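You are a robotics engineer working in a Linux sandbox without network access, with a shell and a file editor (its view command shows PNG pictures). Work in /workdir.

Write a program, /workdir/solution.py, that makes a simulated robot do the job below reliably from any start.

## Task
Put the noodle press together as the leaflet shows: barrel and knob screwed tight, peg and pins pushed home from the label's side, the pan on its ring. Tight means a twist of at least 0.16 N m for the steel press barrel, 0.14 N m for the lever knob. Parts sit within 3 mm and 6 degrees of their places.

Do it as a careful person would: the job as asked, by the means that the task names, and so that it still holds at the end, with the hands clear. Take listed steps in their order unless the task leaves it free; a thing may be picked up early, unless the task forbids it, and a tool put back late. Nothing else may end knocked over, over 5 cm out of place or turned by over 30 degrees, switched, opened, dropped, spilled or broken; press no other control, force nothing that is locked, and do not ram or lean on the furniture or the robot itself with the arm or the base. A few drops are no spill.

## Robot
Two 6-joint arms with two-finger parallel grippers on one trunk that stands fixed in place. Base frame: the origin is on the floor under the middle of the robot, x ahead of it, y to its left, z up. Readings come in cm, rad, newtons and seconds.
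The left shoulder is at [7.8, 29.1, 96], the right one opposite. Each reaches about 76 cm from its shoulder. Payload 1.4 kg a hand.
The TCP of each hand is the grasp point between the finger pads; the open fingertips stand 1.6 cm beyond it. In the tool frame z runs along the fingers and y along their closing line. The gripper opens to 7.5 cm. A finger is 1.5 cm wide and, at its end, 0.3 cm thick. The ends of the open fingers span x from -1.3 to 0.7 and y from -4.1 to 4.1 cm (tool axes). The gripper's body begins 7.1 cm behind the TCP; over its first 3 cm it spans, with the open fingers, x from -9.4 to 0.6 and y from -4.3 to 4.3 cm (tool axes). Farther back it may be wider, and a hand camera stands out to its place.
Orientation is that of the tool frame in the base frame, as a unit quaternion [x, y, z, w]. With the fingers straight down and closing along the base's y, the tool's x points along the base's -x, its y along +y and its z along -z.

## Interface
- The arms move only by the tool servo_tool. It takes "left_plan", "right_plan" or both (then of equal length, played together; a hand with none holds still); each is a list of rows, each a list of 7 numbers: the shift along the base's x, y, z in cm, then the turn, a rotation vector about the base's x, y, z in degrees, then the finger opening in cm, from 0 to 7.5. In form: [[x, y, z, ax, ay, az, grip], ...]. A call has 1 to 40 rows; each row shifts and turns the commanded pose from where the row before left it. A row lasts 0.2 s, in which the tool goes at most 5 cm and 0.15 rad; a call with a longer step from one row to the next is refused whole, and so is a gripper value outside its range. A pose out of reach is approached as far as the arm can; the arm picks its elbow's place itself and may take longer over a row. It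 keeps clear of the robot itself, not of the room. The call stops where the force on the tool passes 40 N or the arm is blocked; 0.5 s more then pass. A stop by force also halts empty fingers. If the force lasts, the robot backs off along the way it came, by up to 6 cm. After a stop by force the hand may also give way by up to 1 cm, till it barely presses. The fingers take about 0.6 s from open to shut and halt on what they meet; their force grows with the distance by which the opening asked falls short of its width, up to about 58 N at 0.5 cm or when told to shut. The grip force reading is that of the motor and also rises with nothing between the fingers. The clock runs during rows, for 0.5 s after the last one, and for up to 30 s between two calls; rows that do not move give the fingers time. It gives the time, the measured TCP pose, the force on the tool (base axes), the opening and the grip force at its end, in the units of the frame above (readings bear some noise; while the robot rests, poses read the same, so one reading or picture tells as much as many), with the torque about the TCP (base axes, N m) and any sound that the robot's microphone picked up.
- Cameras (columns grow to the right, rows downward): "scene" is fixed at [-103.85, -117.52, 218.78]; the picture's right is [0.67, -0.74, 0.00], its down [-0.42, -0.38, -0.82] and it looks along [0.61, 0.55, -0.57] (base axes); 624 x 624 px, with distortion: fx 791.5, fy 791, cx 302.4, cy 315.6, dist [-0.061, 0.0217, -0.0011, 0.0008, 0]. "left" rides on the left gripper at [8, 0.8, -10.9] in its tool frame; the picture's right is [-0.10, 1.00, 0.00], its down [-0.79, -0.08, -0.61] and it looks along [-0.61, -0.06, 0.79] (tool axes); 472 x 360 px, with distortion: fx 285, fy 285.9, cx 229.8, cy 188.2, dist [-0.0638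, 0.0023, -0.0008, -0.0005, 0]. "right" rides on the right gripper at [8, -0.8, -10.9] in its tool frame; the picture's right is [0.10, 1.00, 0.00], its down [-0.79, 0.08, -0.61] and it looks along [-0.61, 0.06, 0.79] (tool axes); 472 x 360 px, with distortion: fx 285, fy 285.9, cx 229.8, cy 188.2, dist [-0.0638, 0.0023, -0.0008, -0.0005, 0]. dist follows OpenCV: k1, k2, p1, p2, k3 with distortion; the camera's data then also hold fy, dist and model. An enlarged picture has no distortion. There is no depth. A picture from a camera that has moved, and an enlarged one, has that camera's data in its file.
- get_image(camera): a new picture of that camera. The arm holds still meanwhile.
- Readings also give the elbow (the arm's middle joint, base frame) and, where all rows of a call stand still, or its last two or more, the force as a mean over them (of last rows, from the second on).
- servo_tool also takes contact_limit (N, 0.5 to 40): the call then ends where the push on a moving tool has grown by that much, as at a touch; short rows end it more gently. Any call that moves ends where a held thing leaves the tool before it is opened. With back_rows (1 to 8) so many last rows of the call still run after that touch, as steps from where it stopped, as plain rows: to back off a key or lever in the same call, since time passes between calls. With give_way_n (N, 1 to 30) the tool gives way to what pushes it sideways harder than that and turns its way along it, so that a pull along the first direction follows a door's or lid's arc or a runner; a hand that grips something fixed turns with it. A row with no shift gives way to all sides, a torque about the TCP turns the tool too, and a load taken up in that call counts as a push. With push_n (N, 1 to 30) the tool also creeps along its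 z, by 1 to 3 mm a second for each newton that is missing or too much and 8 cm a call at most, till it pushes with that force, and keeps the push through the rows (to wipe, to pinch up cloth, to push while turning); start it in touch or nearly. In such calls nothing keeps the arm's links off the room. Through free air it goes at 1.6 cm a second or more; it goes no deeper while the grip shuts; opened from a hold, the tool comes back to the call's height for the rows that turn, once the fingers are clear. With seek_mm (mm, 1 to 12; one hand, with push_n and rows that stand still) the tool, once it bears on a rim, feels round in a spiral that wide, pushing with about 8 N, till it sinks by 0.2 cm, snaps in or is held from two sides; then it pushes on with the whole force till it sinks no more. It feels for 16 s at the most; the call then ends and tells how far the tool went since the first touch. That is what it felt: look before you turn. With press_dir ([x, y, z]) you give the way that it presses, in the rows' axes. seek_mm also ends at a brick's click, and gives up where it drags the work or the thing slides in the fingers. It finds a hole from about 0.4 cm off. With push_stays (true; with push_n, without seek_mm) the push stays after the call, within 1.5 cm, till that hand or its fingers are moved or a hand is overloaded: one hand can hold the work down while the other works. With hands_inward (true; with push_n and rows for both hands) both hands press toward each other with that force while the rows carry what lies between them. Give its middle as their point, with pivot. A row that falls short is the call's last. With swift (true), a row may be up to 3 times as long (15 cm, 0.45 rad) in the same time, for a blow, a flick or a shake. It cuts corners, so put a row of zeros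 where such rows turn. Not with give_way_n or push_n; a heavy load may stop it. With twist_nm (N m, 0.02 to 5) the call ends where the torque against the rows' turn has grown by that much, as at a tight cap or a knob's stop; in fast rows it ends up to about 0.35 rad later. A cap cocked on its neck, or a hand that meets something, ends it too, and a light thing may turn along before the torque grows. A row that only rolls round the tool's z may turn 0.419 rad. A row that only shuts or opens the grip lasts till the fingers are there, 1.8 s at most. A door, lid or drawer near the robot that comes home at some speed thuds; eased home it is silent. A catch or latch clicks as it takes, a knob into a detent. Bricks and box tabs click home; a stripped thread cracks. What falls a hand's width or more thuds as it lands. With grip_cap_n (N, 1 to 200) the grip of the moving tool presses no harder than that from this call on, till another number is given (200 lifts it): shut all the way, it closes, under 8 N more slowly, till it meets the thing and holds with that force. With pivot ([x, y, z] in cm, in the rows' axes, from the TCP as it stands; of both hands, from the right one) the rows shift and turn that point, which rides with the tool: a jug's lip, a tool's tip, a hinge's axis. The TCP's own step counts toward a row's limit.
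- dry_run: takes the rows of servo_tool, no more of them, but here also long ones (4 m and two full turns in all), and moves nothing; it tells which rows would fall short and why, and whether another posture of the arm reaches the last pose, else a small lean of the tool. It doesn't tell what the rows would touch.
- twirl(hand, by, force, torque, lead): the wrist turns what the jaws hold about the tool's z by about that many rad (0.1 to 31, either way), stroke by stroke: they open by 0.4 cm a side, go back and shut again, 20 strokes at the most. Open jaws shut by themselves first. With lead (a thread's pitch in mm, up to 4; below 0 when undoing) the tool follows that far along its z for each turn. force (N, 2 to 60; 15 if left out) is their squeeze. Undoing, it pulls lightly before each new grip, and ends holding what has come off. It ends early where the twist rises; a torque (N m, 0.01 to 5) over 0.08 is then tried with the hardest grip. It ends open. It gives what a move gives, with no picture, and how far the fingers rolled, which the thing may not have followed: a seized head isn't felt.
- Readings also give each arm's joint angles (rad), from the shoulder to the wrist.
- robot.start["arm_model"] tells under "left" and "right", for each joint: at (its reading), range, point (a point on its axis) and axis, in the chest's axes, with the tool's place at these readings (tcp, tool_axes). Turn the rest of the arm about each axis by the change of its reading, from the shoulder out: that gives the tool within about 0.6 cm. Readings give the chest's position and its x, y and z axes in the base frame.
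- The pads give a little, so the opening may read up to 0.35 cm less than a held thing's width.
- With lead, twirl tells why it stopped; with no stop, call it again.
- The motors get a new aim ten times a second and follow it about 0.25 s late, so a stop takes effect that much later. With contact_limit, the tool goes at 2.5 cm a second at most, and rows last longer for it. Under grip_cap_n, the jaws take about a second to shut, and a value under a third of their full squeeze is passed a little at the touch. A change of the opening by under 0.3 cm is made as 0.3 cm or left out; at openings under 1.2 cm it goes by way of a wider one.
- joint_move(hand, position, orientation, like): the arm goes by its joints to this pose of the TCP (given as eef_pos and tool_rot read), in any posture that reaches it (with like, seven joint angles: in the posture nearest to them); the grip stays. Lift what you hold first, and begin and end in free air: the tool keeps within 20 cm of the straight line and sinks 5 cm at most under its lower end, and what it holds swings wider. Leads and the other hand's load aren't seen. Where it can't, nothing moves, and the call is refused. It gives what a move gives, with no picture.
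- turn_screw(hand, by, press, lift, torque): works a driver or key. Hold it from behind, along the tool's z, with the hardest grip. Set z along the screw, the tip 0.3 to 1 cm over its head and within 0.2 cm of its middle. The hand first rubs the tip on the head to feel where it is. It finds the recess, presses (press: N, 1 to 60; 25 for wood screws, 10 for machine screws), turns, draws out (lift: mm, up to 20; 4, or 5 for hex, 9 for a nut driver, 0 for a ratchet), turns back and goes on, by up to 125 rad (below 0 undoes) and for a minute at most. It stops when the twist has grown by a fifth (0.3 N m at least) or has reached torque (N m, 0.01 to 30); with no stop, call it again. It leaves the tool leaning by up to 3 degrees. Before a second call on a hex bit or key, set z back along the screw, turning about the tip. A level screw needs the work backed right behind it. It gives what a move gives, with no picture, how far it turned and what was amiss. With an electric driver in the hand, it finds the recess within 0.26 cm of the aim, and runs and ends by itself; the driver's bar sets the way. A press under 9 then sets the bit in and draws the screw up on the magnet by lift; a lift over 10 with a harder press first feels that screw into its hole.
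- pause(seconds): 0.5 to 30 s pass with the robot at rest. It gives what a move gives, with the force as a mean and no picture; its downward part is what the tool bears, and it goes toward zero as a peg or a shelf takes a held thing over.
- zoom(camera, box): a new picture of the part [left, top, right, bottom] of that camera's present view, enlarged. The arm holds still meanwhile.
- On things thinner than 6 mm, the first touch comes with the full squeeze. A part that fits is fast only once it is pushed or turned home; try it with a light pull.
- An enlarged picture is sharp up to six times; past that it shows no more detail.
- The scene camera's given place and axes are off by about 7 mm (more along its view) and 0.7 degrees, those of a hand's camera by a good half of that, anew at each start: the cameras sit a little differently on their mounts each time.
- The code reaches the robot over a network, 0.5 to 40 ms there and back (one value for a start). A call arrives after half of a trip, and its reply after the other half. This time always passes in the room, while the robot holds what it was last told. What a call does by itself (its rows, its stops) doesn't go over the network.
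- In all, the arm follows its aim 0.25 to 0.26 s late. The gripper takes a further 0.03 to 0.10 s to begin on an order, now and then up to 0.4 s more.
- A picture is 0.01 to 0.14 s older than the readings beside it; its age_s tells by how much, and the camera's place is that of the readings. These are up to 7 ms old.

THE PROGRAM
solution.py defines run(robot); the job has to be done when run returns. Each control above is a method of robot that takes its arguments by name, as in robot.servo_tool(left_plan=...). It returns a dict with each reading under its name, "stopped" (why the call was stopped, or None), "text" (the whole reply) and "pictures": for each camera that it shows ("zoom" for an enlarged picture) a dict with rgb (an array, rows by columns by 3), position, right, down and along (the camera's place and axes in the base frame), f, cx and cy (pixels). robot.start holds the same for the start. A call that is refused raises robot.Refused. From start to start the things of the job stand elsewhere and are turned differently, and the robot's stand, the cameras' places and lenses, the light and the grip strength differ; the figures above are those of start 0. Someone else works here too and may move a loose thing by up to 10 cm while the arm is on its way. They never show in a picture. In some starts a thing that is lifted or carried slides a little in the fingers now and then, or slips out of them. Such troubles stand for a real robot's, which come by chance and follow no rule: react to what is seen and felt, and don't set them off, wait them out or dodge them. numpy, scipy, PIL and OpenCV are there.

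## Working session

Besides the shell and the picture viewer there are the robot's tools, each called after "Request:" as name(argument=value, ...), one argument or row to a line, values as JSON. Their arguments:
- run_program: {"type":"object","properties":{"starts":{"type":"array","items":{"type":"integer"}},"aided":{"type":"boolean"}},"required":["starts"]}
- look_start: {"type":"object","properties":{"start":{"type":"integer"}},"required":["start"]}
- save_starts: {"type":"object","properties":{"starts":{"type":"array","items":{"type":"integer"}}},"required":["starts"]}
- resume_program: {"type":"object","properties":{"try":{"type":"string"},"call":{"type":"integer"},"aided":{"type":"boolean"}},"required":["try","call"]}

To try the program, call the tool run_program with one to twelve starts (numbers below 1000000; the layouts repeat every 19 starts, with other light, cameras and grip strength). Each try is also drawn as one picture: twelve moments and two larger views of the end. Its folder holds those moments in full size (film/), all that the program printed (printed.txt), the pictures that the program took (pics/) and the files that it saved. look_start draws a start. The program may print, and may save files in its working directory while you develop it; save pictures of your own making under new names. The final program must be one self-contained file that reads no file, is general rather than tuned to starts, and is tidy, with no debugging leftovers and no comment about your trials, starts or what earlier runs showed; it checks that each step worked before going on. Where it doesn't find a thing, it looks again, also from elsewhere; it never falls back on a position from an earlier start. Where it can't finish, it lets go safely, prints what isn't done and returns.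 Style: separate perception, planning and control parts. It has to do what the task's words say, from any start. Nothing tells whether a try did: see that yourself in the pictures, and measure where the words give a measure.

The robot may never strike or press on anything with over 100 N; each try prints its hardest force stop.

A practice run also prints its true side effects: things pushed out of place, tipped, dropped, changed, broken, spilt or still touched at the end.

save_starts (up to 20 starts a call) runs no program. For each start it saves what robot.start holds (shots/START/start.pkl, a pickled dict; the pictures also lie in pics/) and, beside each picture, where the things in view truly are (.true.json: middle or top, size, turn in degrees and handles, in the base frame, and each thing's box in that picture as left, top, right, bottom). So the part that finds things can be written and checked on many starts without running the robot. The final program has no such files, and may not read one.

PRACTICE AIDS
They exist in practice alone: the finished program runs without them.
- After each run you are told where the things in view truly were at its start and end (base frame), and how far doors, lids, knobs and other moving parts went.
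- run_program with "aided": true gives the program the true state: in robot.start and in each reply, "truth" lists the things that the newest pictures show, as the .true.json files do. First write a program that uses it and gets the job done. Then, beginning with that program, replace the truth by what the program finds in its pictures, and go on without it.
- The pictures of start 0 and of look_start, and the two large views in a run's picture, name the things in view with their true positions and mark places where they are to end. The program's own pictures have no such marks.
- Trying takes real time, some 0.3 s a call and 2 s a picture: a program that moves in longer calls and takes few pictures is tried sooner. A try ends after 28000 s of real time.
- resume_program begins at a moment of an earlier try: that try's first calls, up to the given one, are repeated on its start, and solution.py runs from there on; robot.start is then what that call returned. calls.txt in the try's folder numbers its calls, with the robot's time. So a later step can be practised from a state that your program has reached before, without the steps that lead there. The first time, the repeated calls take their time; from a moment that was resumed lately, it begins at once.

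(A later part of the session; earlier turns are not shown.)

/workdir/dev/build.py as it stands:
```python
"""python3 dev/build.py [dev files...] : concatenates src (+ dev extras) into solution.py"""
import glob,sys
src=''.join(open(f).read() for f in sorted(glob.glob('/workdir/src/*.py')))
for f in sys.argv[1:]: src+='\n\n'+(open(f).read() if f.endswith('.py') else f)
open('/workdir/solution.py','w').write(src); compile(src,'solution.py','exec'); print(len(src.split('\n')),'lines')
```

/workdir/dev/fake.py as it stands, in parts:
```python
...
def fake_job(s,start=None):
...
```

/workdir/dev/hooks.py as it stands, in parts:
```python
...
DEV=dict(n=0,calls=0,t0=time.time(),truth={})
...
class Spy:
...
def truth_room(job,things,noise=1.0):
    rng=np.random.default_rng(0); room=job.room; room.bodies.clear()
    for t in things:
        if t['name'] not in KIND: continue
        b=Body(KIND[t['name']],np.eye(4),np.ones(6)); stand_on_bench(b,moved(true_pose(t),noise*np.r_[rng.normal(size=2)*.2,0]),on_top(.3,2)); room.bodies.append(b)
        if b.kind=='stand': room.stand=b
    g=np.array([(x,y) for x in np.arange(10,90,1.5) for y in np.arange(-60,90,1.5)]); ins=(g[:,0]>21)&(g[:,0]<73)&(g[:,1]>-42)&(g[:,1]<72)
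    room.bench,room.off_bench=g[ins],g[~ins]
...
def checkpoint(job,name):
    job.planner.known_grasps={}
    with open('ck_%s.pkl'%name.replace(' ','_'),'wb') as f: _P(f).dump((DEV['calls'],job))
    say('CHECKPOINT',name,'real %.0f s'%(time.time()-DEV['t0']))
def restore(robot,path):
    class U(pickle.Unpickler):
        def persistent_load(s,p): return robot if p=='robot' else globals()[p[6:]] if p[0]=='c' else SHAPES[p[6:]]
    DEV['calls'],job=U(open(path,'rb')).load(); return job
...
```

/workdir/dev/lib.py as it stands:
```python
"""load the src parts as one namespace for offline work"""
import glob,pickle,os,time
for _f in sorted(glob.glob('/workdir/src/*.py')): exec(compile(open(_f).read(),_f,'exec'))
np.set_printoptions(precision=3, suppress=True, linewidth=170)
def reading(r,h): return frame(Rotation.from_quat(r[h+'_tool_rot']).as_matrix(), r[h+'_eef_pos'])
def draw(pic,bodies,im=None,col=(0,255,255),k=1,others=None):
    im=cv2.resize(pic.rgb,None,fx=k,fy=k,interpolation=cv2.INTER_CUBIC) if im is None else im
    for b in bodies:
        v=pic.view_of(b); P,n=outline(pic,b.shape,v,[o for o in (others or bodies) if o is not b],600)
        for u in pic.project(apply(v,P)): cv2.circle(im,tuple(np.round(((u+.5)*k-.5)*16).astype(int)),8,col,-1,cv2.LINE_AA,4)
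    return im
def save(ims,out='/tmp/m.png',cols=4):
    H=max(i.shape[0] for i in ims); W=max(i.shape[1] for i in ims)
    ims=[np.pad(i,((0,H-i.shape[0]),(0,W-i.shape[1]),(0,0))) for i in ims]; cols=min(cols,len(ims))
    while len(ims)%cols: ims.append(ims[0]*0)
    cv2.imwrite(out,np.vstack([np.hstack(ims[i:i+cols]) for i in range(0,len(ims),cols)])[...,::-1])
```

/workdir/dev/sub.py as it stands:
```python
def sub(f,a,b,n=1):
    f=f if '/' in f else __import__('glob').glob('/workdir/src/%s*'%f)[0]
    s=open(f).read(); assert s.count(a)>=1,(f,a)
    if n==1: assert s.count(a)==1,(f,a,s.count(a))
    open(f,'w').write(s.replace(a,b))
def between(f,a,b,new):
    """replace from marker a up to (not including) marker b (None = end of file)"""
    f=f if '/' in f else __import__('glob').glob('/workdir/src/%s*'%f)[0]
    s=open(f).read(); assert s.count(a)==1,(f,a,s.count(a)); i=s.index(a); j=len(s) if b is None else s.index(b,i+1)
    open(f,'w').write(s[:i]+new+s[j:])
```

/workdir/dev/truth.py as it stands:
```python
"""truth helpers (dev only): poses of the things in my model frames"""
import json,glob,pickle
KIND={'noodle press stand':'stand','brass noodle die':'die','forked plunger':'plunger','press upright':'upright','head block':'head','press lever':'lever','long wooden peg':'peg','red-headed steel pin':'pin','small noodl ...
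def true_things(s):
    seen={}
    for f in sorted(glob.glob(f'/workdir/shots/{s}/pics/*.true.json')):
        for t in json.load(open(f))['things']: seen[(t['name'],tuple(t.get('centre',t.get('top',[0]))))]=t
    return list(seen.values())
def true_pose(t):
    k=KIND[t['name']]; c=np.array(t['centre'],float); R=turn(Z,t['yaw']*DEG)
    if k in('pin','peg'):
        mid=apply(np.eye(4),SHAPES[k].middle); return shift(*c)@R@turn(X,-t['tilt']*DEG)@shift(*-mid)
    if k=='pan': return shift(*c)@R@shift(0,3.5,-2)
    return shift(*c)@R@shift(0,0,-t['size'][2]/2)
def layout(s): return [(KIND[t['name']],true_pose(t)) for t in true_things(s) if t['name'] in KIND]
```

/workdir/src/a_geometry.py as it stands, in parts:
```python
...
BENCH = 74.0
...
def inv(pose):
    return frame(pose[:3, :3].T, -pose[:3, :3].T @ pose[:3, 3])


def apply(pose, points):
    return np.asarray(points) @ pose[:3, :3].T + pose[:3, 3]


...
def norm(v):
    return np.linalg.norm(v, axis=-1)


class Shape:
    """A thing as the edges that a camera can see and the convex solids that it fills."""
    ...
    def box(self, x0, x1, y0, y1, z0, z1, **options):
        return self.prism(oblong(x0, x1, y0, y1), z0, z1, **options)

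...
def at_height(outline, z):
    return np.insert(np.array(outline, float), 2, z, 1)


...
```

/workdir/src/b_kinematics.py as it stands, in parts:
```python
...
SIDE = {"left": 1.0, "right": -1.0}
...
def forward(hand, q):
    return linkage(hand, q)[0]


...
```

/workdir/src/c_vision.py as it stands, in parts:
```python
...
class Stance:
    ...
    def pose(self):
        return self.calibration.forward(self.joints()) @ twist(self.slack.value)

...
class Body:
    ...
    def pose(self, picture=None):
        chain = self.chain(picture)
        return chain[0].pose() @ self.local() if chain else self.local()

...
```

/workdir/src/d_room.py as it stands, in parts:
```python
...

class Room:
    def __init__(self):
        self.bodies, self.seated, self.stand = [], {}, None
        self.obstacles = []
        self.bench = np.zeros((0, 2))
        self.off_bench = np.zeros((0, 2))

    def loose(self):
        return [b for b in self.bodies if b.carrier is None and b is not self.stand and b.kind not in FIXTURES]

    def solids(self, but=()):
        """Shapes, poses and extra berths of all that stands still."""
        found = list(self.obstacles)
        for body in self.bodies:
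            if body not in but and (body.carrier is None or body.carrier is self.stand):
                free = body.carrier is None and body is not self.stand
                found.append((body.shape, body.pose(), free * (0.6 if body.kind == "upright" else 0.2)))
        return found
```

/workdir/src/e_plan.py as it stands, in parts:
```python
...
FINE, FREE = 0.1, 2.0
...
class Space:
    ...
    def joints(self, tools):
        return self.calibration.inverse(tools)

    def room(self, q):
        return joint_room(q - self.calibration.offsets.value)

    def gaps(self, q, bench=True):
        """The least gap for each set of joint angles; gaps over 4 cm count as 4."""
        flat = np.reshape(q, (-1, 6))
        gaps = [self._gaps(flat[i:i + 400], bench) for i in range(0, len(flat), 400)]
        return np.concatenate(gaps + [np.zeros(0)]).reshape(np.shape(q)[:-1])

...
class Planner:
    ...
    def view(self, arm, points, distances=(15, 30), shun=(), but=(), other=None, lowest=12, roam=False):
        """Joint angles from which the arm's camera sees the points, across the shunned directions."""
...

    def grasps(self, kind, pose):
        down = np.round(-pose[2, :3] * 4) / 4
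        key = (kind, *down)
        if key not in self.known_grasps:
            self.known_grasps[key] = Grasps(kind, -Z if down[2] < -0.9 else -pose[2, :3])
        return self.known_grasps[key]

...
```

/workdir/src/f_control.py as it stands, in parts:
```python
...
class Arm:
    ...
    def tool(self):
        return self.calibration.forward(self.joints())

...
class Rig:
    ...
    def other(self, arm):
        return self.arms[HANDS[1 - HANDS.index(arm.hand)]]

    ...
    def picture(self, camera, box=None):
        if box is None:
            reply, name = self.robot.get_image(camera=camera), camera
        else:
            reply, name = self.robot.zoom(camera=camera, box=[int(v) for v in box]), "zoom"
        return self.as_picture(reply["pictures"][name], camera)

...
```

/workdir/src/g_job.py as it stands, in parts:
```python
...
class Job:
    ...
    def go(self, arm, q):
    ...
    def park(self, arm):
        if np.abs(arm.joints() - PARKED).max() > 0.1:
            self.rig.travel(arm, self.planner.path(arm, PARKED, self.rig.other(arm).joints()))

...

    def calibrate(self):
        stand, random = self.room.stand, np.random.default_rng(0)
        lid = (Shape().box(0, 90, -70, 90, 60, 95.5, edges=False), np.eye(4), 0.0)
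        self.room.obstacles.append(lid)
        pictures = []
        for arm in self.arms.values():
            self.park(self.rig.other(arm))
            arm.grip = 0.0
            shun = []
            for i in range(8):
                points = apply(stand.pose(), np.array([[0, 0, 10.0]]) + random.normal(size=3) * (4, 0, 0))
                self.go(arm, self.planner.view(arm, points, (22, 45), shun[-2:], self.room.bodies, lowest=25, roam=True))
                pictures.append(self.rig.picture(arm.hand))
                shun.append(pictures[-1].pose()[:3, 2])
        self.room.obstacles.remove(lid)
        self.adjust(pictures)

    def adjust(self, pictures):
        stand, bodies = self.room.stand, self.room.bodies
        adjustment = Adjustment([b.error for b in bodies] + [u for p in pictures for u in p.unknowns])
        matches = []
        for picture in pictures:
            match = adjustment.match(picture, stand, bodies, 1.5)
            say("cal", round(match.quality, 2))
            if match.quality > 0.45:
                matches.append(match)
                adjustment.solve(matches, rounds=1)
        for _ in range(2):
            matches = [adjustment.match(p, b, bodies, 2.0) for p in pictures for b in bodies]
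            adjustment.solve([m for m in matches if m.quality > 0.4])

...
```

View /tmp/m.png

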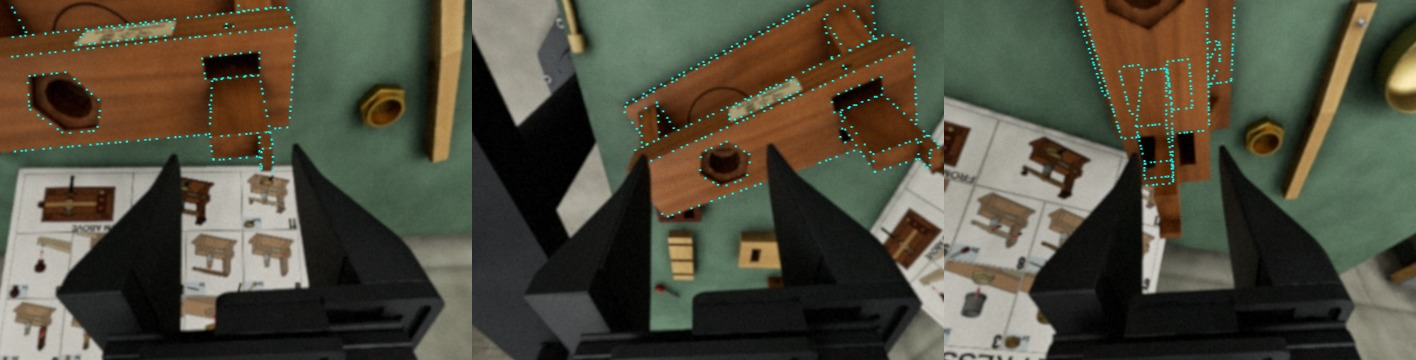

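View /workdir/runs/015_start0/film.png

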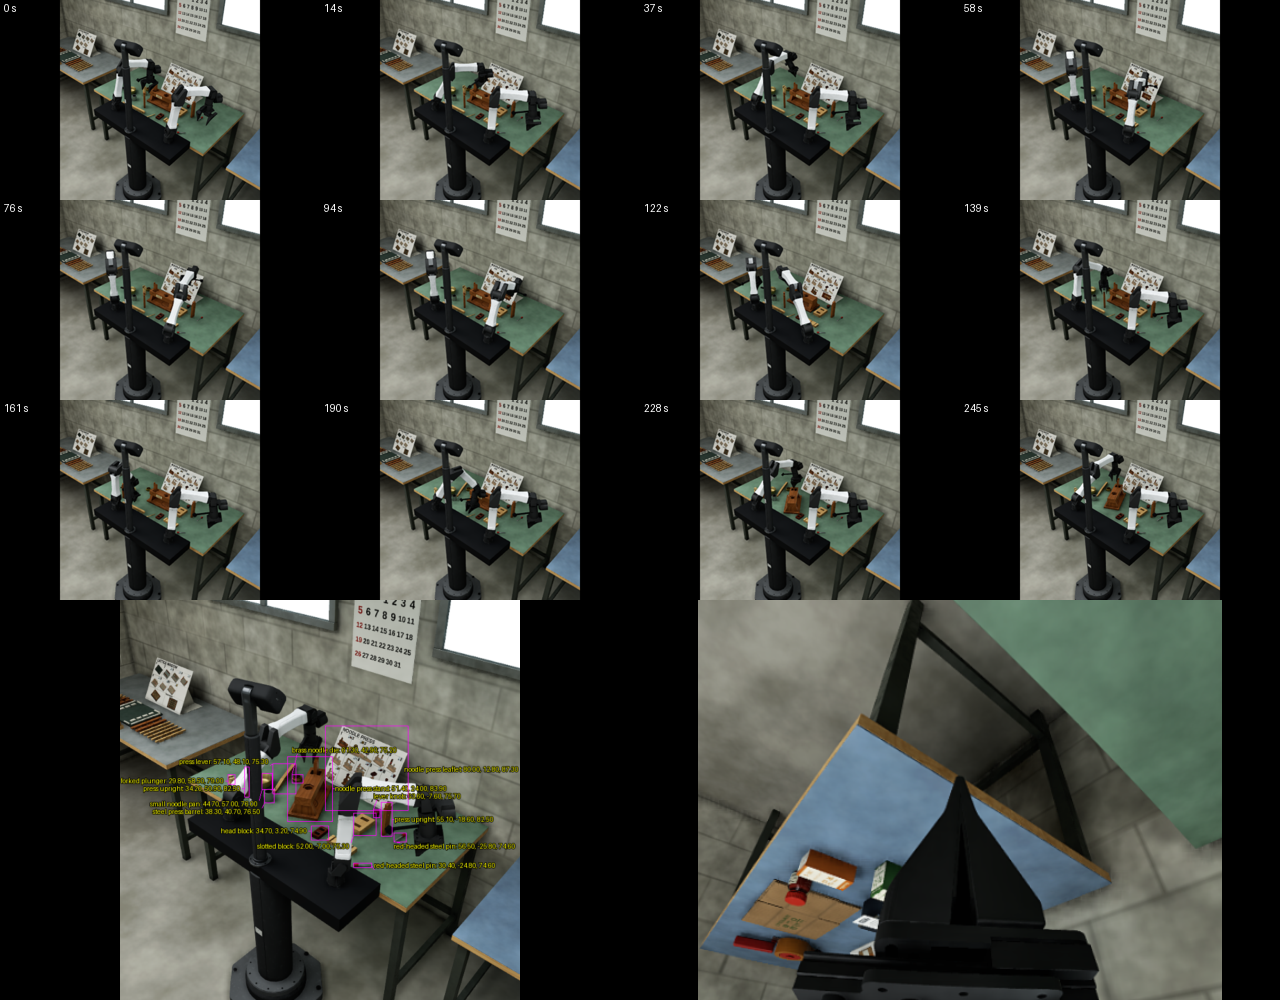

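```bash
cd /workdir
python3 - <<'EOF'
exec(open('/workdir/dev/sub.py').read())
sub('e','''    def grasps(self, kind, pose):''','''    def survey(self, arm, points, count):
        """Joint angles of views that together show points on the bench from several sides."""
        space = self.space(arm, 0)
        q = self.random.uniform((-0.7, -0.6, 0.6, -1.3, 0.6, -1.7), (1.2, 1.0, 2.3, 1.4, 2.5, 1.7), (40000, 6))
        cameras = arm.calibration.forward(q) @ arm.camera
        q = q[(cameras[:, 2, 2] < -0.6) & (cameras[:, 2, 3] > BENCH + 24) & (cameras[:, 2, 3] < BENCH + 52)][:2500]
        q = q[space.gaps(q) > FREE + 0.4][:700]
        cameras = arm.calibration.forward(q) @ arm.camera
        rays = points - cameras[:, None, :3, 3]
        ranges = norm(rays)
        rays /= ranges[..., None]
        u, v, w = np.moveaxis(rays @ cameras[:, :3, :3], -1, 0)
        worth = (np.abs(u) < 0.74 * w) & (v > -0.58 * w) & (v < 0.3 * w) & (np.abs(u) > 0.7 * (v + 0.16 * w))
        worth = worth * np.clip(45 / ranges, 0, 1) ** 2 * np.clip(-2.5 * rays[..., 2] - 0.9, 0, 1)
        chosen, novelty = [], np.ones(worth.shape)
        for _ in range(count):
            i = (worth * novelty).sum(1).argmax()
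            novelty *= 1 - worth[i] * (0.45 + 0.55 * np.exp(-norm(rays - rays[i]) ** 2 / 0.15))
            chosen.append(q[i])
        tour = [arm.joints()]
        while chosen:
            tour.append(chosen.pop(int(norm(np.array(chosen) - tour[-1]).argmin())))
        return tour[1:]

    def grasps(self, kind, pose):''')
sub('d','''class Room:
''','''UNSEEN = (Shape().box(0, 100, -100, 100, 60, 95.5, edges=False).box(64, 100, -100, 100, 60, 103, edges=False)
          .box(74, 100, -100, 100, 60, 180, edges=False))
REACH_AREA = np.array([(x, y) for x in np.arange(15, 84, 1.0) for y in np.arange(-60, 86, 1.0)])


class Room:
''')
between('g','    def calibrate(self):','    def adjust(self','''    def survey(self, count=8):
        """Pictures of the whole bench, taken from above all that may stand on it."""
        pictures = []
        for arm in self.arms.values():
            self.park(self.rig.other(arm))
            arm.grip = 0.0
            points = REACH_AREA[(REACH_AREA % 5 == 0).all(1) & (SIDE[arm.hand] * (REACH_AREA[:, 1] - 14) > -10)]
            for q in self.planner.survey(arm, at_height(points[points[:, 0] < 78], BENCH), count):
                self.go(arm, q)
                pictures.append(self.rig.picture(arm.hand))
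        return pictures

    def study_stand(self, count=6):
        """Pictures of the stand from many postures of each arm."""
        stand, pictures = self.room.stand, []
        for arm in list(self.arms.values())[::-1]:
            self.park(self.rig.other(arm))
            shun = []
            for along in np.resize([-5.0, 0.0, 5.0], count):
                points = apply(stand.pose(), [(along, 0, 10)])
                self.go(arm, self.planner.view(arm, points, (22, 45), shun[-2:], [stand], lowest=25, roam=True))
                pictures.append(self.rig.picture(arm.hand))
                shun.append(pictures[-1].pose()[:3, 2])
        return pictures

''')
EOF
cat > /tmp/s1.py <<'EOF'
exec(open('/workdir/dev/lib.py').read()); exec(open('/workdir/dev/hooks.py').read()); exec(open('/workdir/dev/fake.py').read())
robot,job=fake_job(0); job.room.bodies=[]; job.room.obstacles=[(UNSEEN,np.eye(4),0)]
cams=[]
job.rig.picture=lambda h: cams.append((h,job.arms[h].joints(),job.arms[h].tool()@job.arms[h].camera))
t=time.time(); job.survey(); print(time.time()-t,robot.time,robot.calls)
P=at_height(REACH_AREA,74); n=np.zeros(len(P))
for h,q,c in cams:
    print(h,q,c[:3,3],c[:3,2]); u,v,w=apply(inv(c),P).T
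    n+=(np.abs(u) < 0.78 * w) & (v > -0.62 * w) & (v < 0.3 * w) & (np.abs(u) > 0.7 * (v + 0.16 * w))&(norm(P-c[:3,3])<70)
for row in n.reshape(69,-1)[::-4,::-3]: print(''.join('%x'%k for k in row.astype(int)))
EOF
python3 /tmp/s1.py
```

```text
1.153482437133789 58.0 18
left [ 0.38 -0.23  1.98  1.22  1.31  1.54] [ 21.25   9.57 113.4 ] [ 0.36  0.26 -0.9 ]
left [-0.1   0.34  1.51  1.29  0.98  1.4 ] [ 40.25  20.1  114.56] [ 0.16  0.07 -0.99]
left [-0.56  0.73  0.88  1.32  1.2   1.7 ] [ 52.86  43.43 112.62] [-0.    0.34 -0.94]
left [-0.62  0.74  0.71  1.3   1.58  1.19] [ 47.87  46.37 110.07] [ 0.14  0.77 -0.62]
left [ 0.5   0.15  1.8   1.35  2.44 -1.15] [ 34.75  27.72 117.06] [ 0.15  0.18 -0.97]
left [ 0.13 -0.6   2.2   1.18  1.64 -1.42] [ 22.64  40.59 111.26] [ 0.26 -0.59 -0.77]
left [-0.55 -0.53  2.21  1.02  2.12 -1.55] [ 13.09  50.31 116.95] [ 0.38  0.11 -0.92]
left [-0.57  0.12  1.66  0.87  2.07 -1.57] [ 27.45  59.93 117.49] [ 0.43  0.09 -0.9 ]
right [-0.14  0.01  1.8   1.24  2.1  -1.32] [ 29.73 -46.81 115.9 ] [ 0.2   0.1  -0.97]
right [ 0.14  0.35  1.32  1.4   2.02 -1.64] [ 45.53 -38.28 117.14] [-0.06  0.2  -0.98]
right [ 0.54  0.31  1.29  1.35  1.78 -1.01] [ 38.62 -24.23 114.67] [ 0.18  0.54 -0.82]
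right [-0.62  0.43  1.12  1.39  1.33 -1.56] [ 33.55 -62.49 110.94] [ 0.51  0.59 -0.62]
right [ 1.1  -0.36  2.26  1.07  2.37 -1.5 ] [ 25.59 -19.73 115.9 ] [ 0.2   0.07 -0.98]
right [ 0.84 -0.57  2.15  1.39  1.38  0.42] [  3.99 -24.2  110.05] [ 0.51  0.5  -0.7 ]
right [0.48 0.09 1.56 1.36 1.18 1.53] [ 25.56  -4.6  118.31] [ 0.31 -0.13 -0.94]
right [0.38 0.89 0.68 1.38 0.71 1.67] [ 45.86  -0.74 116.95] [ 0.09  0.26 -0.96]
1222222111121112212222211211111111110001111111111
2223333322222122223332224433332211110111122211111
3333333333222322234455556555444212221122233322211
3333333332222332244456676775544442221112333332222
3333333333323333244566776776554444321112333332222
2333444543333333244557777766665344332211333332222
1244444443343333333566657666666554443322233333222
2333333332233333344466666566666765555433443333222
3333332333232333344445565555566755455443344433221
3333323333322333343333455555536654444333334444311
3333334443222232233323666665556544444332333444421
3333334445333223332333565556657444434333333334321
3333344443333322433344235566656644445453333343221
3333344432333322254555555556555544445554444443221
2333343332233322356555566665435544446565544432222
1233233333334233446555556676433333334554433322222
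1112333333222233545555556666333332224555443222221
0001333222222333444344444443432222223444332221111
```

```bash
cd /workdir && cat > dev/exp_survey.py <<'EOF'
def run(robot):
    robot=Spy(robot); job=Job(robot); job.room.obstacles=[(UNSEEN,np.eye(4),0)]; truth={}
    def note(r):
        t=r.get('truth') or []
        for x in (t['things'] if isinstance(t,dict) else t): truth[(x['name'],tuple(np.round(np.array(x.get('centre',x.get('top',[0])))/2)))]=x
    note(robot.start); pic=job.rig.picture
    def p(*a,**k): r=pic(*a,**k); note(DEV['last']); return r
    job.rig.picture=p
    try:
        job.pictures=job.survey(9)
        truth_room(job,[t for t in truth.values() if t['name']=='noodle press stand'][-1:])
        job.pictures+=job.study_stand()
    except Exception: traceback.print_exc(file=__import__('sys').stdout)
    del job.rig.picture; job.truth=list(truth.values()); checkpoint(job,'survey')
EOF
python3 dev/build.py dev/hooks.py dev/exp_survey.py; df -h /workdir | tail -1
```

```text
1924 lines
/dev/vda        252G  2.2G   79G   3% /
```

Request:
run_program(
  starts=[19,20,21,22,23,24,25,26,27,28,29,30],
  aided=true,
)

```text
start 19: the program ran to its end; ended at 148 s after 63 calls; force stops 0; side effects: none; picture: runs/016_start19/film.png
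truly, at the start (base frame, cm): noodle press stand middle [52.9, 15.2, 83.9], turned -87.0 degrees; brass noodle die middle [61.3, 42.9, 75.2], turned -36.0 degrees; forked plunger middle [52.4, 40.1, 79.0], turned 163.0 degrees; press upright middle [55.1, -18.6, 82.5], turned 0.0 degrees; press upright middle [36.4, 24.6, 82.5], turned -130.0 degrees; head block middle [34.7, 3.2, 74.9], turned -87.0 degrees; press lever middle [27.9, 31.1, 75.3], turned 93.0 degrees; long wooden peg middle [29.9, 10.4, 74.6], turned -104.0 degrees; red-headed steel pin middle [30.4, -24.8, 74.6], turned -137.0 degrees; red-headed steel pin middle [56.5, -25.8, 74.6], turned 82.0 degrees; small noodle pan middle [44.6, 57.0, 76.0], turned -162.0 degrees; steel press barrel middle [38.3, 40.7, 76.5], turned 119.0 degrees; lever knob middle [63.6, -7.6, 75.7], turned -87.0 degrees; pin rest middle [34.5, -10.0, 75.0], turned -90.0 degrees; slotted block middle [52.0, -7.0, 75.3], turned -90.0 degrees
truly, at the end (base frame, cm): noodle press stand middle [52.9, 15.2, 83.9], turned -87.0 degrees; brass noodle die middle [61.3, 42.9, 75.2], turned -36.0 degrees; forked plunger middle [52.4, 40.1, 79.0], turned 163.0 degrees; press upright middle [55.1, -18.6, 82.5], turned 0.0 degrees; press upright middle [36.4, 24.6, 82.5], turned -130.0 degrees; head block middle [34.7, 3.2, 74.9], turned -87.0 degrees; press lever middle [27.9, 31.1, 75.3], turned 93.0 degrees; long wooden peg middle [29.9, 10.4, 74.6], turned -104.0 degrees; red-headed steel pin middle [30.4, -24.8, 74.6], turned -137.0 degrees; red-headed steel pin middle [56.5, -25.8, 74.6], turned 82.0 degrees; small noodle pan middle [44.6, 57.0, 76.0], turned -162.0 degrees; steel press barrel middle [38.3, 40.7, 76.5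], turned 119.0 degrees; lever knob middle [63.6, -7.6, 75.7], turned -87.0 degrees; noodle press leaflet middle [80.0, 12.9, 87.3], turned -93.0 degrees; slotted block middle [52.0, -7.0, 75.3], turned -90.0 degrees; pin rest middle [34.5, -10.0, 75.0], turned -90.0 degrees
[63] CHECKPOINT survey real 194 s

start 20: the program ran to its end; ended at 146 s after 63 calls; force stops 0; side effects: none; picture: runs/016_start20/film.png
truly, at the start (base frame, cm): noodle press stand middle [54.1, 26.9, 83.9], turned 94.0 degrees; brass noodle die middle [31.6, 51.6, 75.2], turned -62.0 degrees; forked plunger middle [60.4, 7.5, 79.0], turned 64.0 degrees; press upright middle [31.9, -4.3, 82.5], turned -28.0 degrees; press upright middle [65.6, -12.3, 82.5], turned -102.0 degrees; head block middle [67.7, 1.0, 74.9], turned -164.0 degrees; press lever middle [34.5, 22.0, 75.3], turned -109.0 degrees; long wooden peg middle [44.8, 1.9, 74.6], turned 5.0 degrees; red-headed steel pin middle [55.4, -13.0, 74.6], turned -114.0 degrees; red-headed steel pin middle [49.3, -20.5, 74.6], turned -123.0 degrees; small noodle pan middle [59.0, 62.0, 76.0], turned 5.0 degrees; steel press barrel middle [44.6, 49.3, 76.5], turned -71.0 degrees; lever knob middle [40.3, -18.2, 75.7], turned -148.0 degrees; pin rest middle [39.5, -5.0, 75.0], turned -90.0 degrees; slotted block middle [57.0, -2.0, 75.3], turned -90.0 degrees
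truly, at the end (base frame, cm): noodle press stand middle [62.4, 29.0, 83.9], turned 94.0 degrees; brass noodle die middle [31.6, 51.6, 75.2], turned -62.0 degrees; forked plunger middle [60.4, 7.5, 79.0], turned 64.0 degrees; press upright middle [31.9, -4.3, 82.5], turned -28.0 degrees; press upright middle [65.6, -12.3, 82.5], turned -102.0 degrees; head block middle [67.7, 1.0, 74.9], turned -164.0 degrees; press lever middle [34.5, 22.0, 75.3], turned -109.0 degrees; long wooden peg middle [44.8, 1.9, 74.6], turned 5.0 degrees; red-headed steel pin middle [55.4, -13.0, 74.6], turned -114.0 degrees; red-headed steel pin middle [49.3, -20.5, 74.6], turned -123.0 degrees; small noodle pan middle [59.0, 62.0, 76.0], turned 5.0 degrees; steel press barrel middle [44.6, 49.3, 76.5], turned -71.0 degrees; lever knob middle [40.3, -18.2, 75.7], turned -148.0 degrees; slotted block middle [57.0, -2.0, 75.3], turned -90.0 degrees; noodle press leaflet middle [84.6, 17.2, 87.3], turned -87.0 degrees; pin rest middle [39.5, -5.0, 75.0], turned -90.0 degrees
[63] CHECKPOINT survey real 188 s

start 21: the program ran to its end; ended at 143 s after 63 calls; force stops 0; side effects: none; picture: runs/016_start21/film.png
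truly, at the start (base frame, cm): noodle press stand middle [55.0, 10.3, 83.9], turned 77.0 degrees; brass noodle die middle [32.2, 25.0, 75.2], turned 68.0 degrees; forked plunger middle [30.9, 52.9, 79.0], turned 44.0 degrees; press upright middle [32.6, 5.9, 82.5], turned -73.0 degrees; press upright middle [46.2, -36.0, 82.5], turned 36.0 degrees; head block middle [61.0, -27.3, 74.9], turned -173.0 degrees; press lever middle [25.9, 15.4, 75.3], turned -88.0 degrees; long wooden peg middle [41.1, -16.1, 74.6], turned -170.0 degrees; red-headed steel pin middle [32.6, -17.0, 75.6], turned -72.0 degrees; red-headed steel pin middle [50.1, -24.4, 74.6], turned -1.0 degrees; small noodle pan middle [51.7, 45.6, 76.0], turned -160.0 degrees; steel press barrel middle [33.2, 42.6, 76.5], turned -13.0 degrees; lever knob middle [61.9, -13.1, 75.7], turned 88.0 degrees; pin rest middle [33.1, -16.8, 75.0], turned -72.0 degrees
truly, at the end (base frame, cm): noodle press stand middle [55.0, 10.3, 83.9], turned 77.0 degrees; brass noodle die middle [32.2, 25.0, 75.2], turned 68.0 degrees; forked plunger middle [30.9, 52.9, 79.0], turned 44.0 degrees; press upright middle [32.6, 5.9, 82.5], turned -73.0 degrees; press upright middle [46.2, -36.0, 82.5], turned 36.0 degrees; press lever middle [25.9, 15.4, 75.3], turned -88.0 degrees; long wooden peg middle [41.1, -16.1, 74.6], turned -170.0 degrees; red-headed steel pin middle [32.6, -17.0, 75.6], turned -72.0 degrees; small noodle pan middle [51.7, 45.6, 76.0], turned -160.0 degrees; steel press barrel middle [33.2, 42.6, 76.5], turned -13.0 degrees; lever knob middle [61.9, -13.1, 75.7], turned 88.0 degrees; noodle press leaflet middle [81.3, 5.9, 87.3], turned -91.0 degrees
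[63] CHECKPOINT survey real 181 s

start 22: the program ran to its end; ended at 143 s after 63 calls; force stops 0; side effects: none; picture: runs/016_start22/film.png
truly, at the start (base frame, cm): noodle press stand middle [55.5, 28.0, 83.9], turned -90.0 degrees; brass noodle die middle [36.5, 18.5, 75.2], turned -77.0 degrees; forked plunger middle [68.1, 19.8, 79.0], turned 118.0 degrees; press upright middle [69.3, 3.5, 82.5], turned -97.0 degrees; press upright middle [31.9, 8.1, 82.5], turned 28.0 degrees; head block middle [54.7, -10.1, 74.9], turned -9.0 degrees; press lever middle [43.8, 26.5, 75.3], turned -84.0 degrees; long wooden peg middle [46.8, -6.8, 74.6], turned 14.0 degrees; red-headed steel pin middle [39.0, 0.0, 75.6], turned -90.0 degrees; red-headed steel pin middle [32.6, -10.9, 74.6], turned -98.0 degrees; small noodle pan middle [48.6, 65.1, 76.0], turned 111.0 degrees; steel press barrel middle [38.1, 50.5, 76.5], turned 31.0 degrees; lever knob middle [40.3, -13.6, 75.7], turned -7.0 degrees
truly, at the end (base frame, cm): noodle press stand middle [55.5, 28.0, 83.9], turned -90.0 degrees; brass noodle die middle [36.5, 18.5, 75.2], turned -77.0 degrees; forked plunger middle [68.1, 19.8, 79.0], turned 118.0 degrees; press upright middle [69.3, 3.5, 82.5], turned -97.0 degrees; press upright middle [31.9, 8.1, 82.5], turned 28.0 degrees; head block middle [54.7, -10.1, 74.9], turned -9.0 degrees; press lever middle [43.8, 26.5, 75.3], turned -84.0 degrees; long wooden peg middle [46.8, -6.8, 74.6], turned 14.0 degrees; red-headed steel pin middle [39.0, 0.0, 75.6], turned -90.0 degrees; red-headed steel pin middle [32.6, -10.9, 74.6], turned -98.0 degrees; small noodle pan middle [48.6, 65.1, 76.0], turned 111.0 degrees; steel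 press barrel middle [38.1, 50.5, 76.5], turned 31.0 degrees; lever knob middle [40.3, -13.6, 75.7], turned -7.0 degrees; noodle press leaflet middle [84.4, 24.0, 87.3], turned -94.0 degrees; slotted block middle [57.0, 3.0, 75.3], turned -90.0 degrees
[63] CHECKPOINT survey real 177 s

start 23: the program ran to its end; ended at 147 s after 63 calls; force stops 0; side effects: none; picture: runs/016_start23/film.png
truly, at the start (base frame, cm): noodle press stand middle [49.9, 6.5, 83.9], turned 117.0 degrees; brass noodle die middle [47.2, 28.9, 75.2], turned -36.0 degrees; forked plunger middle [25.8, 5.2, 79.0], turned -130.0 degrees; press upright middle [55.0, -24.9, 82.5], turned 10.0 degrees; press upright middle [67.6, -25.1, 82.5], turned 175.0 degrees; head block middle [52.3, -33.3, 74.9], turned -176.0 degrees; press lever middle [32.6, 46.9, 75.3], turned 112.0 degrees; long wooden peg middle [35.9, -16.0, 75.6], turned -96.0 degrees; red-headed steel pin middle [34.8, -38.3, 74.6], turned -176.0 degrees; red-headed steel pin middle [43.8, -16.3, 74.6], turned -180.0 degrees; small noodle pan middle [56.5, 48.5, 76.0], turned -84.0 degrees; steel press barrel middle [63.4, 32.7, 76.5], turned 82.0 degrees; lever knob middle [70.3, -30.6, 75.7], turned 148.0 degrees; pin rest middle [34.5, -20.9, 75.0], turned -96.0 degrees
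truly, at the end (base frame, cm): noodle press stand middle [49.9, 6.5, 83.9], turned 117.0 degrees; brass noodle die middle [47.2, 28.9, 75.2], turned -36.0 degrees; forked plunger middle [25.8, 5.2, 79.0], turned -130.0 degrees; press upright middle [55.0, -24.9, 82.5], turned 10.0 degrees; press upright middle [67.6, -25.1, 82.5], turned 175.0 degrees; head block middle [52.3, -33.3, 74.9], turned -176.0 degrees; press lever middle [32.6, 46.9, 75.3], turned 112.0 degrees; long wooden peg middle [35.9, -16.0, 75.6], turned -96.0 degrees; red-headed steel pin middle [34.8, -38.3, 74.6], turned -176.0 degrees; red-headed steel pin middle [43.8, -16.3, 74.6], turned -180.0 degrees; small noodle pan middle [56.5, 48.5, 76.0], turned -84.0 degrees; steel press barrel middle [63.4, 32.7, 76.5], turned 82.0 degrees; lever knob middle [70.3, -30.6, 75.7], turned 148.0 degrees; noodle press leaflet middle [75.7, 6.4, 87.3], turned -91.0 degrees; slotted block middle [52.0, -17.0, 75.3], turned -90.0 degrees; pin rest middle [34.5, -20.9, 75.0], turned -96.0 degrees
[63] CHECKPOINT survey real 190 s

start 24: the program ran to its end; ended at 141 s after 64 calls; force stops 0; side effects: none; picture: runs/016_start24/film.png
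truly, at the start (base frame, cm): noodle press stand middle [58.1, 21.0, 83.9], turned 87.0 degrees; brass noodle die middle [32.1, 48.2, 75.2], turned 176.0 degrees; forked plunger middle [68.6, 52.8, 79.0], turned -170.0 degrees; press upright middle [48.6, 2.2, 82.5], turned 148.0 degrees; press upright middle [44.9, 10.2, 82.5], turned -44.0 degrees; head block middle [75.1, -16.1, 74.9], turned -87.0 degrees; press lever middle [36.7, 17.8, 75.3], turned -97.0 degrees; long wooden peg middle [29.6, -6.4, 74.6], turned 47.0 degrees; red-headed steel pin middle [46.3, -18.7, 74.6], turned 14.0 degrees; red-headed steel pin middle [53.6, -29.9, 74.6], turned -36.0 degrees; small noodle pan middle [49.4, 53.7, 76.0], turned -57.0 degrees; steel press barrel middle [32.6, 55.8, 76.5], turned 177.0 degrees; lever knob middle [38.5, -29.4, 75.7], turned -91.0 degrees; pin rest middle [39.5, -10.0, 75.0], turned -90.0 degrees; slotted block middle [57.0, -7.0, 75.3], turned -90.0 degrees
truly, at the end (base frame, cm): noodle press stand middle [58.1, 21.0, 83.9], turned 87.0 degrees; brass noodle die middle [32.1, 48.2, 75.2], turned 176.0 degrees; forked plunger middle [68.6, 52.8, 79.0], turned -170.0 degrees; press upright middle [48.6, 2.2, 82.5], turned 148.0 degrees; press upright middle [44.9, 10.2, 82.5], turned -44.0 degrees; head block middle [75.1, -16.1, 74.9], turned -87.0 degrees; press lever middle [36.7, 17.8, 75.3], turned -97.0 degrees; long wooden peg middle [29.6, -6.4, 74.6], turned 47.0 degrees; red-headed steel pin middle [46.3, -18.7, 74.6], turned 14.0 degrees; red-headed steel pin middle [53.6, -29.9, 74.6], turned -36.0 degrees; small noodle pan middle [49.4, 53.7, 76.0], turned -57.0 degrees; steel press barrel middle [32.6, 55.8, 76.5],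 turned 177.0 degrees; slotted block middle [57.0, -7.0, 75.3], turned -90.0 degrees; pin rest middle [39.5, -10.0, 75.0], turned -90.0 degrees; noodle press leaflet middle [83.9, 19.2, 87.3], turned -86.0 degrees
[64] CHECKPOINT survey real 174 s

start 25: the program ran to its end; ended at 140 s after 63 calls; force stops 0; side effects: none; picture: runs/016_start25/film.png
truly, at the start (base frame, cm): noodle press stand middle [52.0, 23.8, 83.9], turned -94.0 degrees; brass noodle die middle [28.7, 19.8, 75.2], turned 119.0 degrees; forked plunger middle [36.1, 65.8, 79.0], turned -17.0 degrees; press upright middle [29.2, -4.5, 82.5], turned 93.0 degrees; press upright middle [49.9, -11.5, 82.5], turned -154.0 degrees; head block middle [74.6, -9.6, 74.9], turned -159.0 degrees; press lever middle [37.8, 44.0, 75.3], turned 91.0 degrees; long wooden peg middle [32.8, -21.0, 74.6], turned 119.0 degrees; red-headed steel pin middle [36.2, 21.8, 74.6], turned 150.0 degrees; red-headed steel pin middle [52.3, -20.3, 74.6], turned -78.0 degrees; small noodle pan middle [64.8, 61.7, 76.0], turned -74.0 degrees; steel press barrel middle [31.5, 57.5, 76.5], turned -113.0 degrees; lever knob middle [36.6, -28.8, 75.7], turned 76.0 degrees; pin rest middle [34.5, -5.0, 75.0], turned -90.0 degrees; slotted block middle [52.0, -2.0, 75.3], turned -90.0 degrees
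truly, at the end (base frame, cm): noodle press stand middle [52.0, 23.8, 83.9], turned -94.0 degrees; brass noodle die middle [28.7, 19.8, 75.2], turned 119.0 degrees; forked plunger middle [36.1, 65.8, 79.0], turned -17.0 degrees; press upright middle [29.2, -4.5, 82.5], turned 93.0 degrees; press upright middle [49.9, -11.5, 82.5], turned -154.0 degrees; head block middle [74.6, -9.6, 74.9], turned -159.0 degrees; press lever middle [37.8, 44.0, 75.3], turned 91.0 degrees; long wooden peg middle [32.8, -21.0, 74.6], turned 119.0 degrees; red-headed steel pin middle [36.2, 21.8, 74.6], turned 150.0 degrees; red-headed steel pin middle [52.3, -20.3, 74.6], turned -78.0 degrees; small noodle pan middle [64.8, 61.7, 76.0], turned -74.0 degrees; steel press barrel middle [31.5, 57.5, 76.5], turned -113.0 degrees; lever knob middle [36.6, -28.8, 75.7], turned 76.0 degrees; noodle press leaflet middle [74.3, 18.9, 87.3], turned -87.0 degrees; slotted block middle [52.0, -2.0, 75.3], turned -90.0 degrees
[63] CHECKPOINT survey real 169 s

start 26: the program ran to its end; ended at 144 s after 64 calls; force stops 0; side effects: none; picture: runs/016_start26/film.png
truly, at the start (base frame, cm): noodle press stand middle [54.3, 26.0, 83.9], turned -91.0 degrees; brass noodle die middle [48.4, 45.5, 75.2], turned -9.0 degrees; forked plunger middle [38.1, 58.0, 79.0], turned 164.0 degrees; press upright middle [67.1, -22.0, 82.5], turned 57.0 degrees; press upright middle [29.6, -11.0, 82.5], turned 147.0 degrees; head block middle [73.2, -7.9, 74.9], turned -122.0 degrees; press lever middle [34.8, 23.2, 75.3], turned -128.0 degrees; long wooden peg middle [34.6, 6.2, 75.6], turned -76.0 degrees; red-headed steel pin middle [40.8, -24.2, 74.6], turned -149.0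 degrees; red-headed steel pin middle [25.4, 5.2, 74.6], turned 16.0 degrees; small noodle pan middle [71.0, 60.3, 76.0], turned 163.0 degrees; steel press barrel middle [39.7, 42.1, 76.5], turned 150.0 degrees; lever knob middle [40.4, -16.3, 75.7], turned -119.0 degrees; pin rest middle [34.9, 1.1, 75.0], turned -76.0 degrees; slotted block middle [52.0, -2.0, 75.3], turned -90.0 degrees
truly, at the end (base frame, cm): noodle press stand middle [54.3, 26.0, 83.9], turned -91.0 degrees; brass noodle die middle [48.4, 45.5, 75.2], turned -9.0 degrees; forked plunger middle [38.1, 58.0, 79.0], turned 164.0 degrees; press upright middle [67.1, -22.0, 82.5], turned 57.0 degrees; press upright middle [29.6, -11.0, 82.5], turned 147.0 degrees; head block middle [73.2, -7.9, 74.9], turned -122.0 degrees; press lever middle [34.8, 23.2, 75.3], turned -128.0 degrees; long wooden peg middle [34.6, 6.2, 75.6], turned -76.0 degrees; red-headed steel pin middle [40.8, -24.2, 74.6], turned -149.0 degrees; red-headed steel pin middle [25.4, 5.2, 74.6], turned 16.0 degrees; small noodle pan middle [71.0, 60.3, 76.0], turned 163.0 degrees; steel press barrel middle [39.7, 42.1, 76.5], turned 150.0 degrees; lever knob middle [40.4, -16.3, 75.7], turned -119.0 degrees; noodle press leaflet middle [81.7, 25.5, 87.3], turned -90.0 degrees
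[64] CHECKPOINT survey real 182 s

start 27: the program ran to its end; ended at 143 s after 63 calls; force stops 0; side effects: none; picture: runs/016_start27/film.png
truly, at the start (base frame, cm): noodle press stand middle [53.6, 27.5, 83.9], turned -64.0 degrees; brass noodle die middle [55.8, 51.9, 75.2], turned 43.0 degrees; forked plunger middle [30.3, 50.0, 79.0], turned 106.0 degrees; press upright middle [56.8, -14.9, 82.5], turned -55.0 degrees; press upright middle [39.6, -3.2, 82.5], turned -72.0 degrees; head block middle [70.3, -6.4, 74.9], turned -94.0 degrees; press lever middle [31.9, 32.7, 75.3], turned -111.0 degrees; long wooden peg middle [27.1, 11.2, 74.6], turned 22.0 degrees; red-headed steel pin middle [37.4, -11.4, 74.6], turned 77.0 degrees; red-headed steel pin middle [45.4, -12.7, 74.6], turned 23.0 degrees; small noodle pan middle [64.1, 70.0, 76.0], turned 15.0 degrees; steel press barrel middle [35.1, 60.7, 76.5], turned -120.0 degrees; lever knob middle [37.0, -18.4, 75.7], turned 77.0 degrees; pin rest middle [34.5, 0.0, 75.0], turned -90.0 degrees; slotted block middle [45.7, 0.6, 75.3], turned -70.0 degrees
truly, at the end (base frame, cm): noodle press stand middle [53.6, 27.5, 83.9], turned -64.0 degrees; brass noodle die middle [55.8, 51.9, 75.2], turned 43.0 degrees; forked plunger middle [30.3, 50.0, 79.0], turned 106.0 degrees; press upright middle [56.8, -14.9, 82.5], turned -55.0 degrees; press upright middle [39.6, -3.2, 82.5], turned -72.0 degrees; head block middle [70.3, -6.4, 74.9], turned -94.0 degrees; press lever middle [31.9, 32.7, 75.3], turned -111.0 degrees; long wooden peg middle [27.1, 11.2, 74.6], turned 22.0 degrees; red-headed steel pin middle [37.4, -11.4, 74.6], turned 77.0 degrees; red-headed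 steel pin middle [45.4, -12.7, 74.6], turned 23.0 degrees; small noodle pan middle [64.1, 70.0, 76.0], turned 15.0 degrees; steel press barrel middle [35.1, 60.7, 76.5], turned -120.0 degrees; lever knob middle [37.0, -18.4, 75.7], turned 77.0 degrees; slotted block middle [45.7, 0.6, 75.3], turned -70.0 degrees; pin rest middle [34.5, 0.0, 75.0], turned -90.0 degrees; noodle press leaflet middle [79.3, 34.3, 87.3], turned -90.0 degrees
[63] CHECKPOINT survey real 177 s

start 28: the program ran to its end; ended at 139 s after 63 calls; force stops 0; side effects: none; picture: runs/016_start28/film.png
truly, at the start (base frame, cm): noodle press stand middle [54.4, 28.2, 83.9], turned -91.0 degrees; brass noodle die middle [58.7, 52.4, 75.2], turned -169.0 degrees; forked plunger middle [41.3, 37.8, 79.0], turned -4.0 degrees; press upright middle [69.9, 16.9, 82.5], turned 119.0 degrees; press upright middle [68.6, 23.1, 82.5], turned -12.0 degrees; head block middle [53.1, -12.0, 74.9], turned 174.0 degrees; press lever middle [36.4, 55.5, 75.3], turned 81.0 degrees; long wooden peg middle [46.5, -14.6, 74.6], turned -12.0 degrees; red-headed steel pin middle [33.7, -14.1, 74.6], turned 108.0 degrees; red-headed steel pin middle [33.7, -5.1, 74.6], turned -165.0 degrees; small noodle pan middle [54.1, 71.3, 76.0], turned -75.0 degrees; steel press barrel middle [67.0, 55.2, 76.5], turned 18.0 degrees; lever knob middle [34.3, 20.0, 75.7], turned 87.0 degrees; pin rest middle [39.5, 0.0, 75.0], turned -90.0 degrees; slotted block middle [57.0, 3.0, 75.3], turned -90.0 degrees
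truly, at the end (base frame, cm): noodle press stand middle [54.4, 28.2, 83.9], turned -91.0 degrees; brass noodle die middle [58.7, 52.4, 75.2], turned -169.0 degrees; forked plunger middle [41.3, 37.8, 79.0], turned -4.0 degrees; press upright middle [69.9, 16.9, 82.5], turned 119.0 degrees; press upright middle [68.6, 23.1, 82.5], turned -12.0 degrees; head block middle [53.1, -12.0, 74.9], turned 174.0 degrees; press lever middle [36.4, 55.5, 75.3], turned 81.0 degrees; long wooden peg middle [46.5, -14.6, 74.6], turned -12.0 degrees; red-headed steel pin middle [33.7, -14.1, 74.6], turned 108.0 degrees; red-headed steel pin middle [33.7, -5.1, 74.6], turned -165.0 degrees; small noodle pan middle [54.1, 71.3, 76.0], turned -75.0 degrees; steel press barrel middle [67.0, 55.2, 76.5], turned 18.0 degrees; lever knob middle [34.3, 20.0, 75.7], turned 87.0 degrees; slotted block middle [57.0, 3.0, 75.3], turned -90.0 degrees; pin rest middle [39.5, 0.0, 75.0], turned -90.0 degrees; noodle press leaflet middle [86.0, 27.0, 87.3], turned -90.0 degrees
[63] CHECKPOINT survey real 172 s

start 29: the program ran to its end; ended at 148 s after 63 calls; force stops 0; side effects: none; picture: runs/016_start29/film.png
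truly, at the start (base frame, cm): noodle press stand middle [53.1, 27.5, 83.9], turned 90.0 degrees; brass noodle die middle [31.7, 48.5, 75.2], turned -51.0 degrees; forked plunger middle [63.6, 47.4, 79.0], turned 168.0 degrees; press upright middle [40.0, 9.2, 82.5], turned 103.0 degrees; press upright middle [54.6, -24.5, 82.5], turned 16.0 degrees; head block middle [63.7, -16.4, 74.9], turned -133.0 degrees; press lever middle [27.2, 18.1, 75.3], turned -90.0 degrees; long wooden peg middle [34.9, 4.3, 74.6], turned 93.0 degrees; red-headed steel pin middle [36.9, -7.7, 75.6], turned -83.0 degrees; red-headed steel pin middle [37.7, -20.0, 74.6], turned 109.0 degrees; small noodle pan middle [50.0, 58.2, 76.0], turned -89.0 degrees; steel press barrel middle [39.1, 32.8, 76.5], turned 110.0 degrees; lever knob middle [47.2, -16.0, 75.7], turned -63.0 degrees; pin rest middle [37.4, -7.7, 75.0], turned -83.0 degrees; slotted block middle [52.0, -2.0, 75.3], turned -90.0 degrees
truly, at the end (base frame, cm): noodle press stand middle [53.1, 27.5, 83.9], turned 90.0 degrees; brass noodle die middle [31.7, 48.5, 75.2], turned -51.0 degrees; forked plunger middle [63.6, 47.4, 79.0], turned 168.0 degrees; press upright middle [40.0, 9.2, 82.5], turned 103.0 degrees; press upright middle [54.6, -24.5, 82.5], turned 16.0 degrees; head block middle [63.7, -16.4, 74.9], turned -133.0 degrees; press lever middle [27.2, 18.1, 75.3], turned -90.0 degrees; long wooden peg middle [34.9, 4.3, 74.6], turned 93.0 degrees; red-headed steel pin middle [36.9, -7.7, 75.6], turned -83.0 degrees; red-headed steel pin middle [37.7, -20.0, 74.6], turned 109.0 degrees; small noodle pan middle [50.0, 58.2, 76.0], turned -89.0 degrees; steel press barrel middle [39.1, 32.8, 76.5], turned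 110.0 degrees; lever knob middle [47.2, -16.0, 75.7], turned -63.0 degrees; noodle press leaflet middle [74.0, 17.3, 87.3], turned -93.0 degrees; slotted block middle [52.0, -2.0, 75.3], turned -90.0 degrees; pin rest middle [37.4, -7.7, 75.0], turned -83.0 degrees
[63] CHECKPOINT survey real 189 s

start 30: the program ran to its end; ended at 137 s after 63 calls; force stops 0; side effects: none; picture: runs/016_start30/film.png
truly, at the start (base frame, cm): noodle press stand middle [45.0, 14.5, 83.9], turned -91.0 degrees; brass noodle die middle [57.7, 25.8, 75.2], turned -74.0 degrees; forked plunger middle [43.8, 43.6, 79.0], turned -164.0 degrees; press upright middle [54.1, -23.5, 82.5], turned 98.0 degrees; press upright middle [58.1, 7.4, 82.5], turned -131.0 degrees; head block middle [42.3, -28.3, 74.9], turned 106.0 degrees; press lever middle [30.4, 21.6, 75.3], turned -93.0 degrees; long wooden peg middle [36.0, -10.5, 74.6], turned 25.0 degrees; red-headed steel pin middle [59.1, -30.1, 74.6], turned 117.0 degrees; red-headed steel pin middle [20.0, -13.0, 74.6], turned -176.0 degrees; small noodle pan middle [35.3, 57.0, 76.0], turned 131.0 degrees; steel press barrel middle [62.8, 41.6, 76.5], turned 130.0 degrees; lever knob middle [57.2, -16.5, 75.7], turned -39.0 degrees; pin rest middle [29.5, -15.0, 75.0], turned -90.0 degrees
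truly, at the end (base frame, cm): noodle press stand middle [45.0, 14.5, 83.9], turned -91.0 degrees; brass noodle die middle [57.7, 25.8, 75.2], turned -74.0 degrees; forked plunger middle [43.8, 43.6, 79.0], turned -164.0 degrees; press upright middle [54.1, -23.5, 82.5], turned 98.0 degrees; press upright middle [58.1, 7.4, 82.5], turned -131.0 degrees; head block middle [42.3, -28.3, 74.9], turned 106.0 degrees; press lever middle [30.4, 21.6, 75.3], turned -93.0 degrees; long wooden peg middle [36.0, -10.5, 74.6], turned 25.0 degrees; red-headed steel pin middle [59.1, -30.1, 74.6], turned 117.0 degrees; red-headed steel pin middle [20.0, -13.0, 74.6], turned -176.0 degrees; small noodle pan middle [35.3, 57.0, 76.0], turned 131.0 degrees; steel press barrel middle [62.8, 41.6, 76.5], turned 130.0 degrees; lever knob middle [57.2, -16.5, 75.7], turned -39.0 degrees; noodle press leaflet middle [76.5, 13.1, 87.3], turned -89.0 degrees; slotted block middle [47.0, -12.0, 75.3], turned -90.0 degrees
[63] CHECKPOINT survey real 173 s
```

```bash
cd /workdir
cat > /tmp/v1.py <<'EOF'
exec(open('/workdir/dev/lib.py').read()); exec(open('/workdir/dev/hooks.py').read())
import sys,glob
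ims=[]
for s in range(19,31):
    job=restore(None,f'/workdir/runs/016_start{s}/ck_survey.pkl'); ims.append(job.pictures[int(sys.argv[1])].rgb)
save(ims)
EOF
python3 /tmp/v1.py 4
```

```text
(no output)
```

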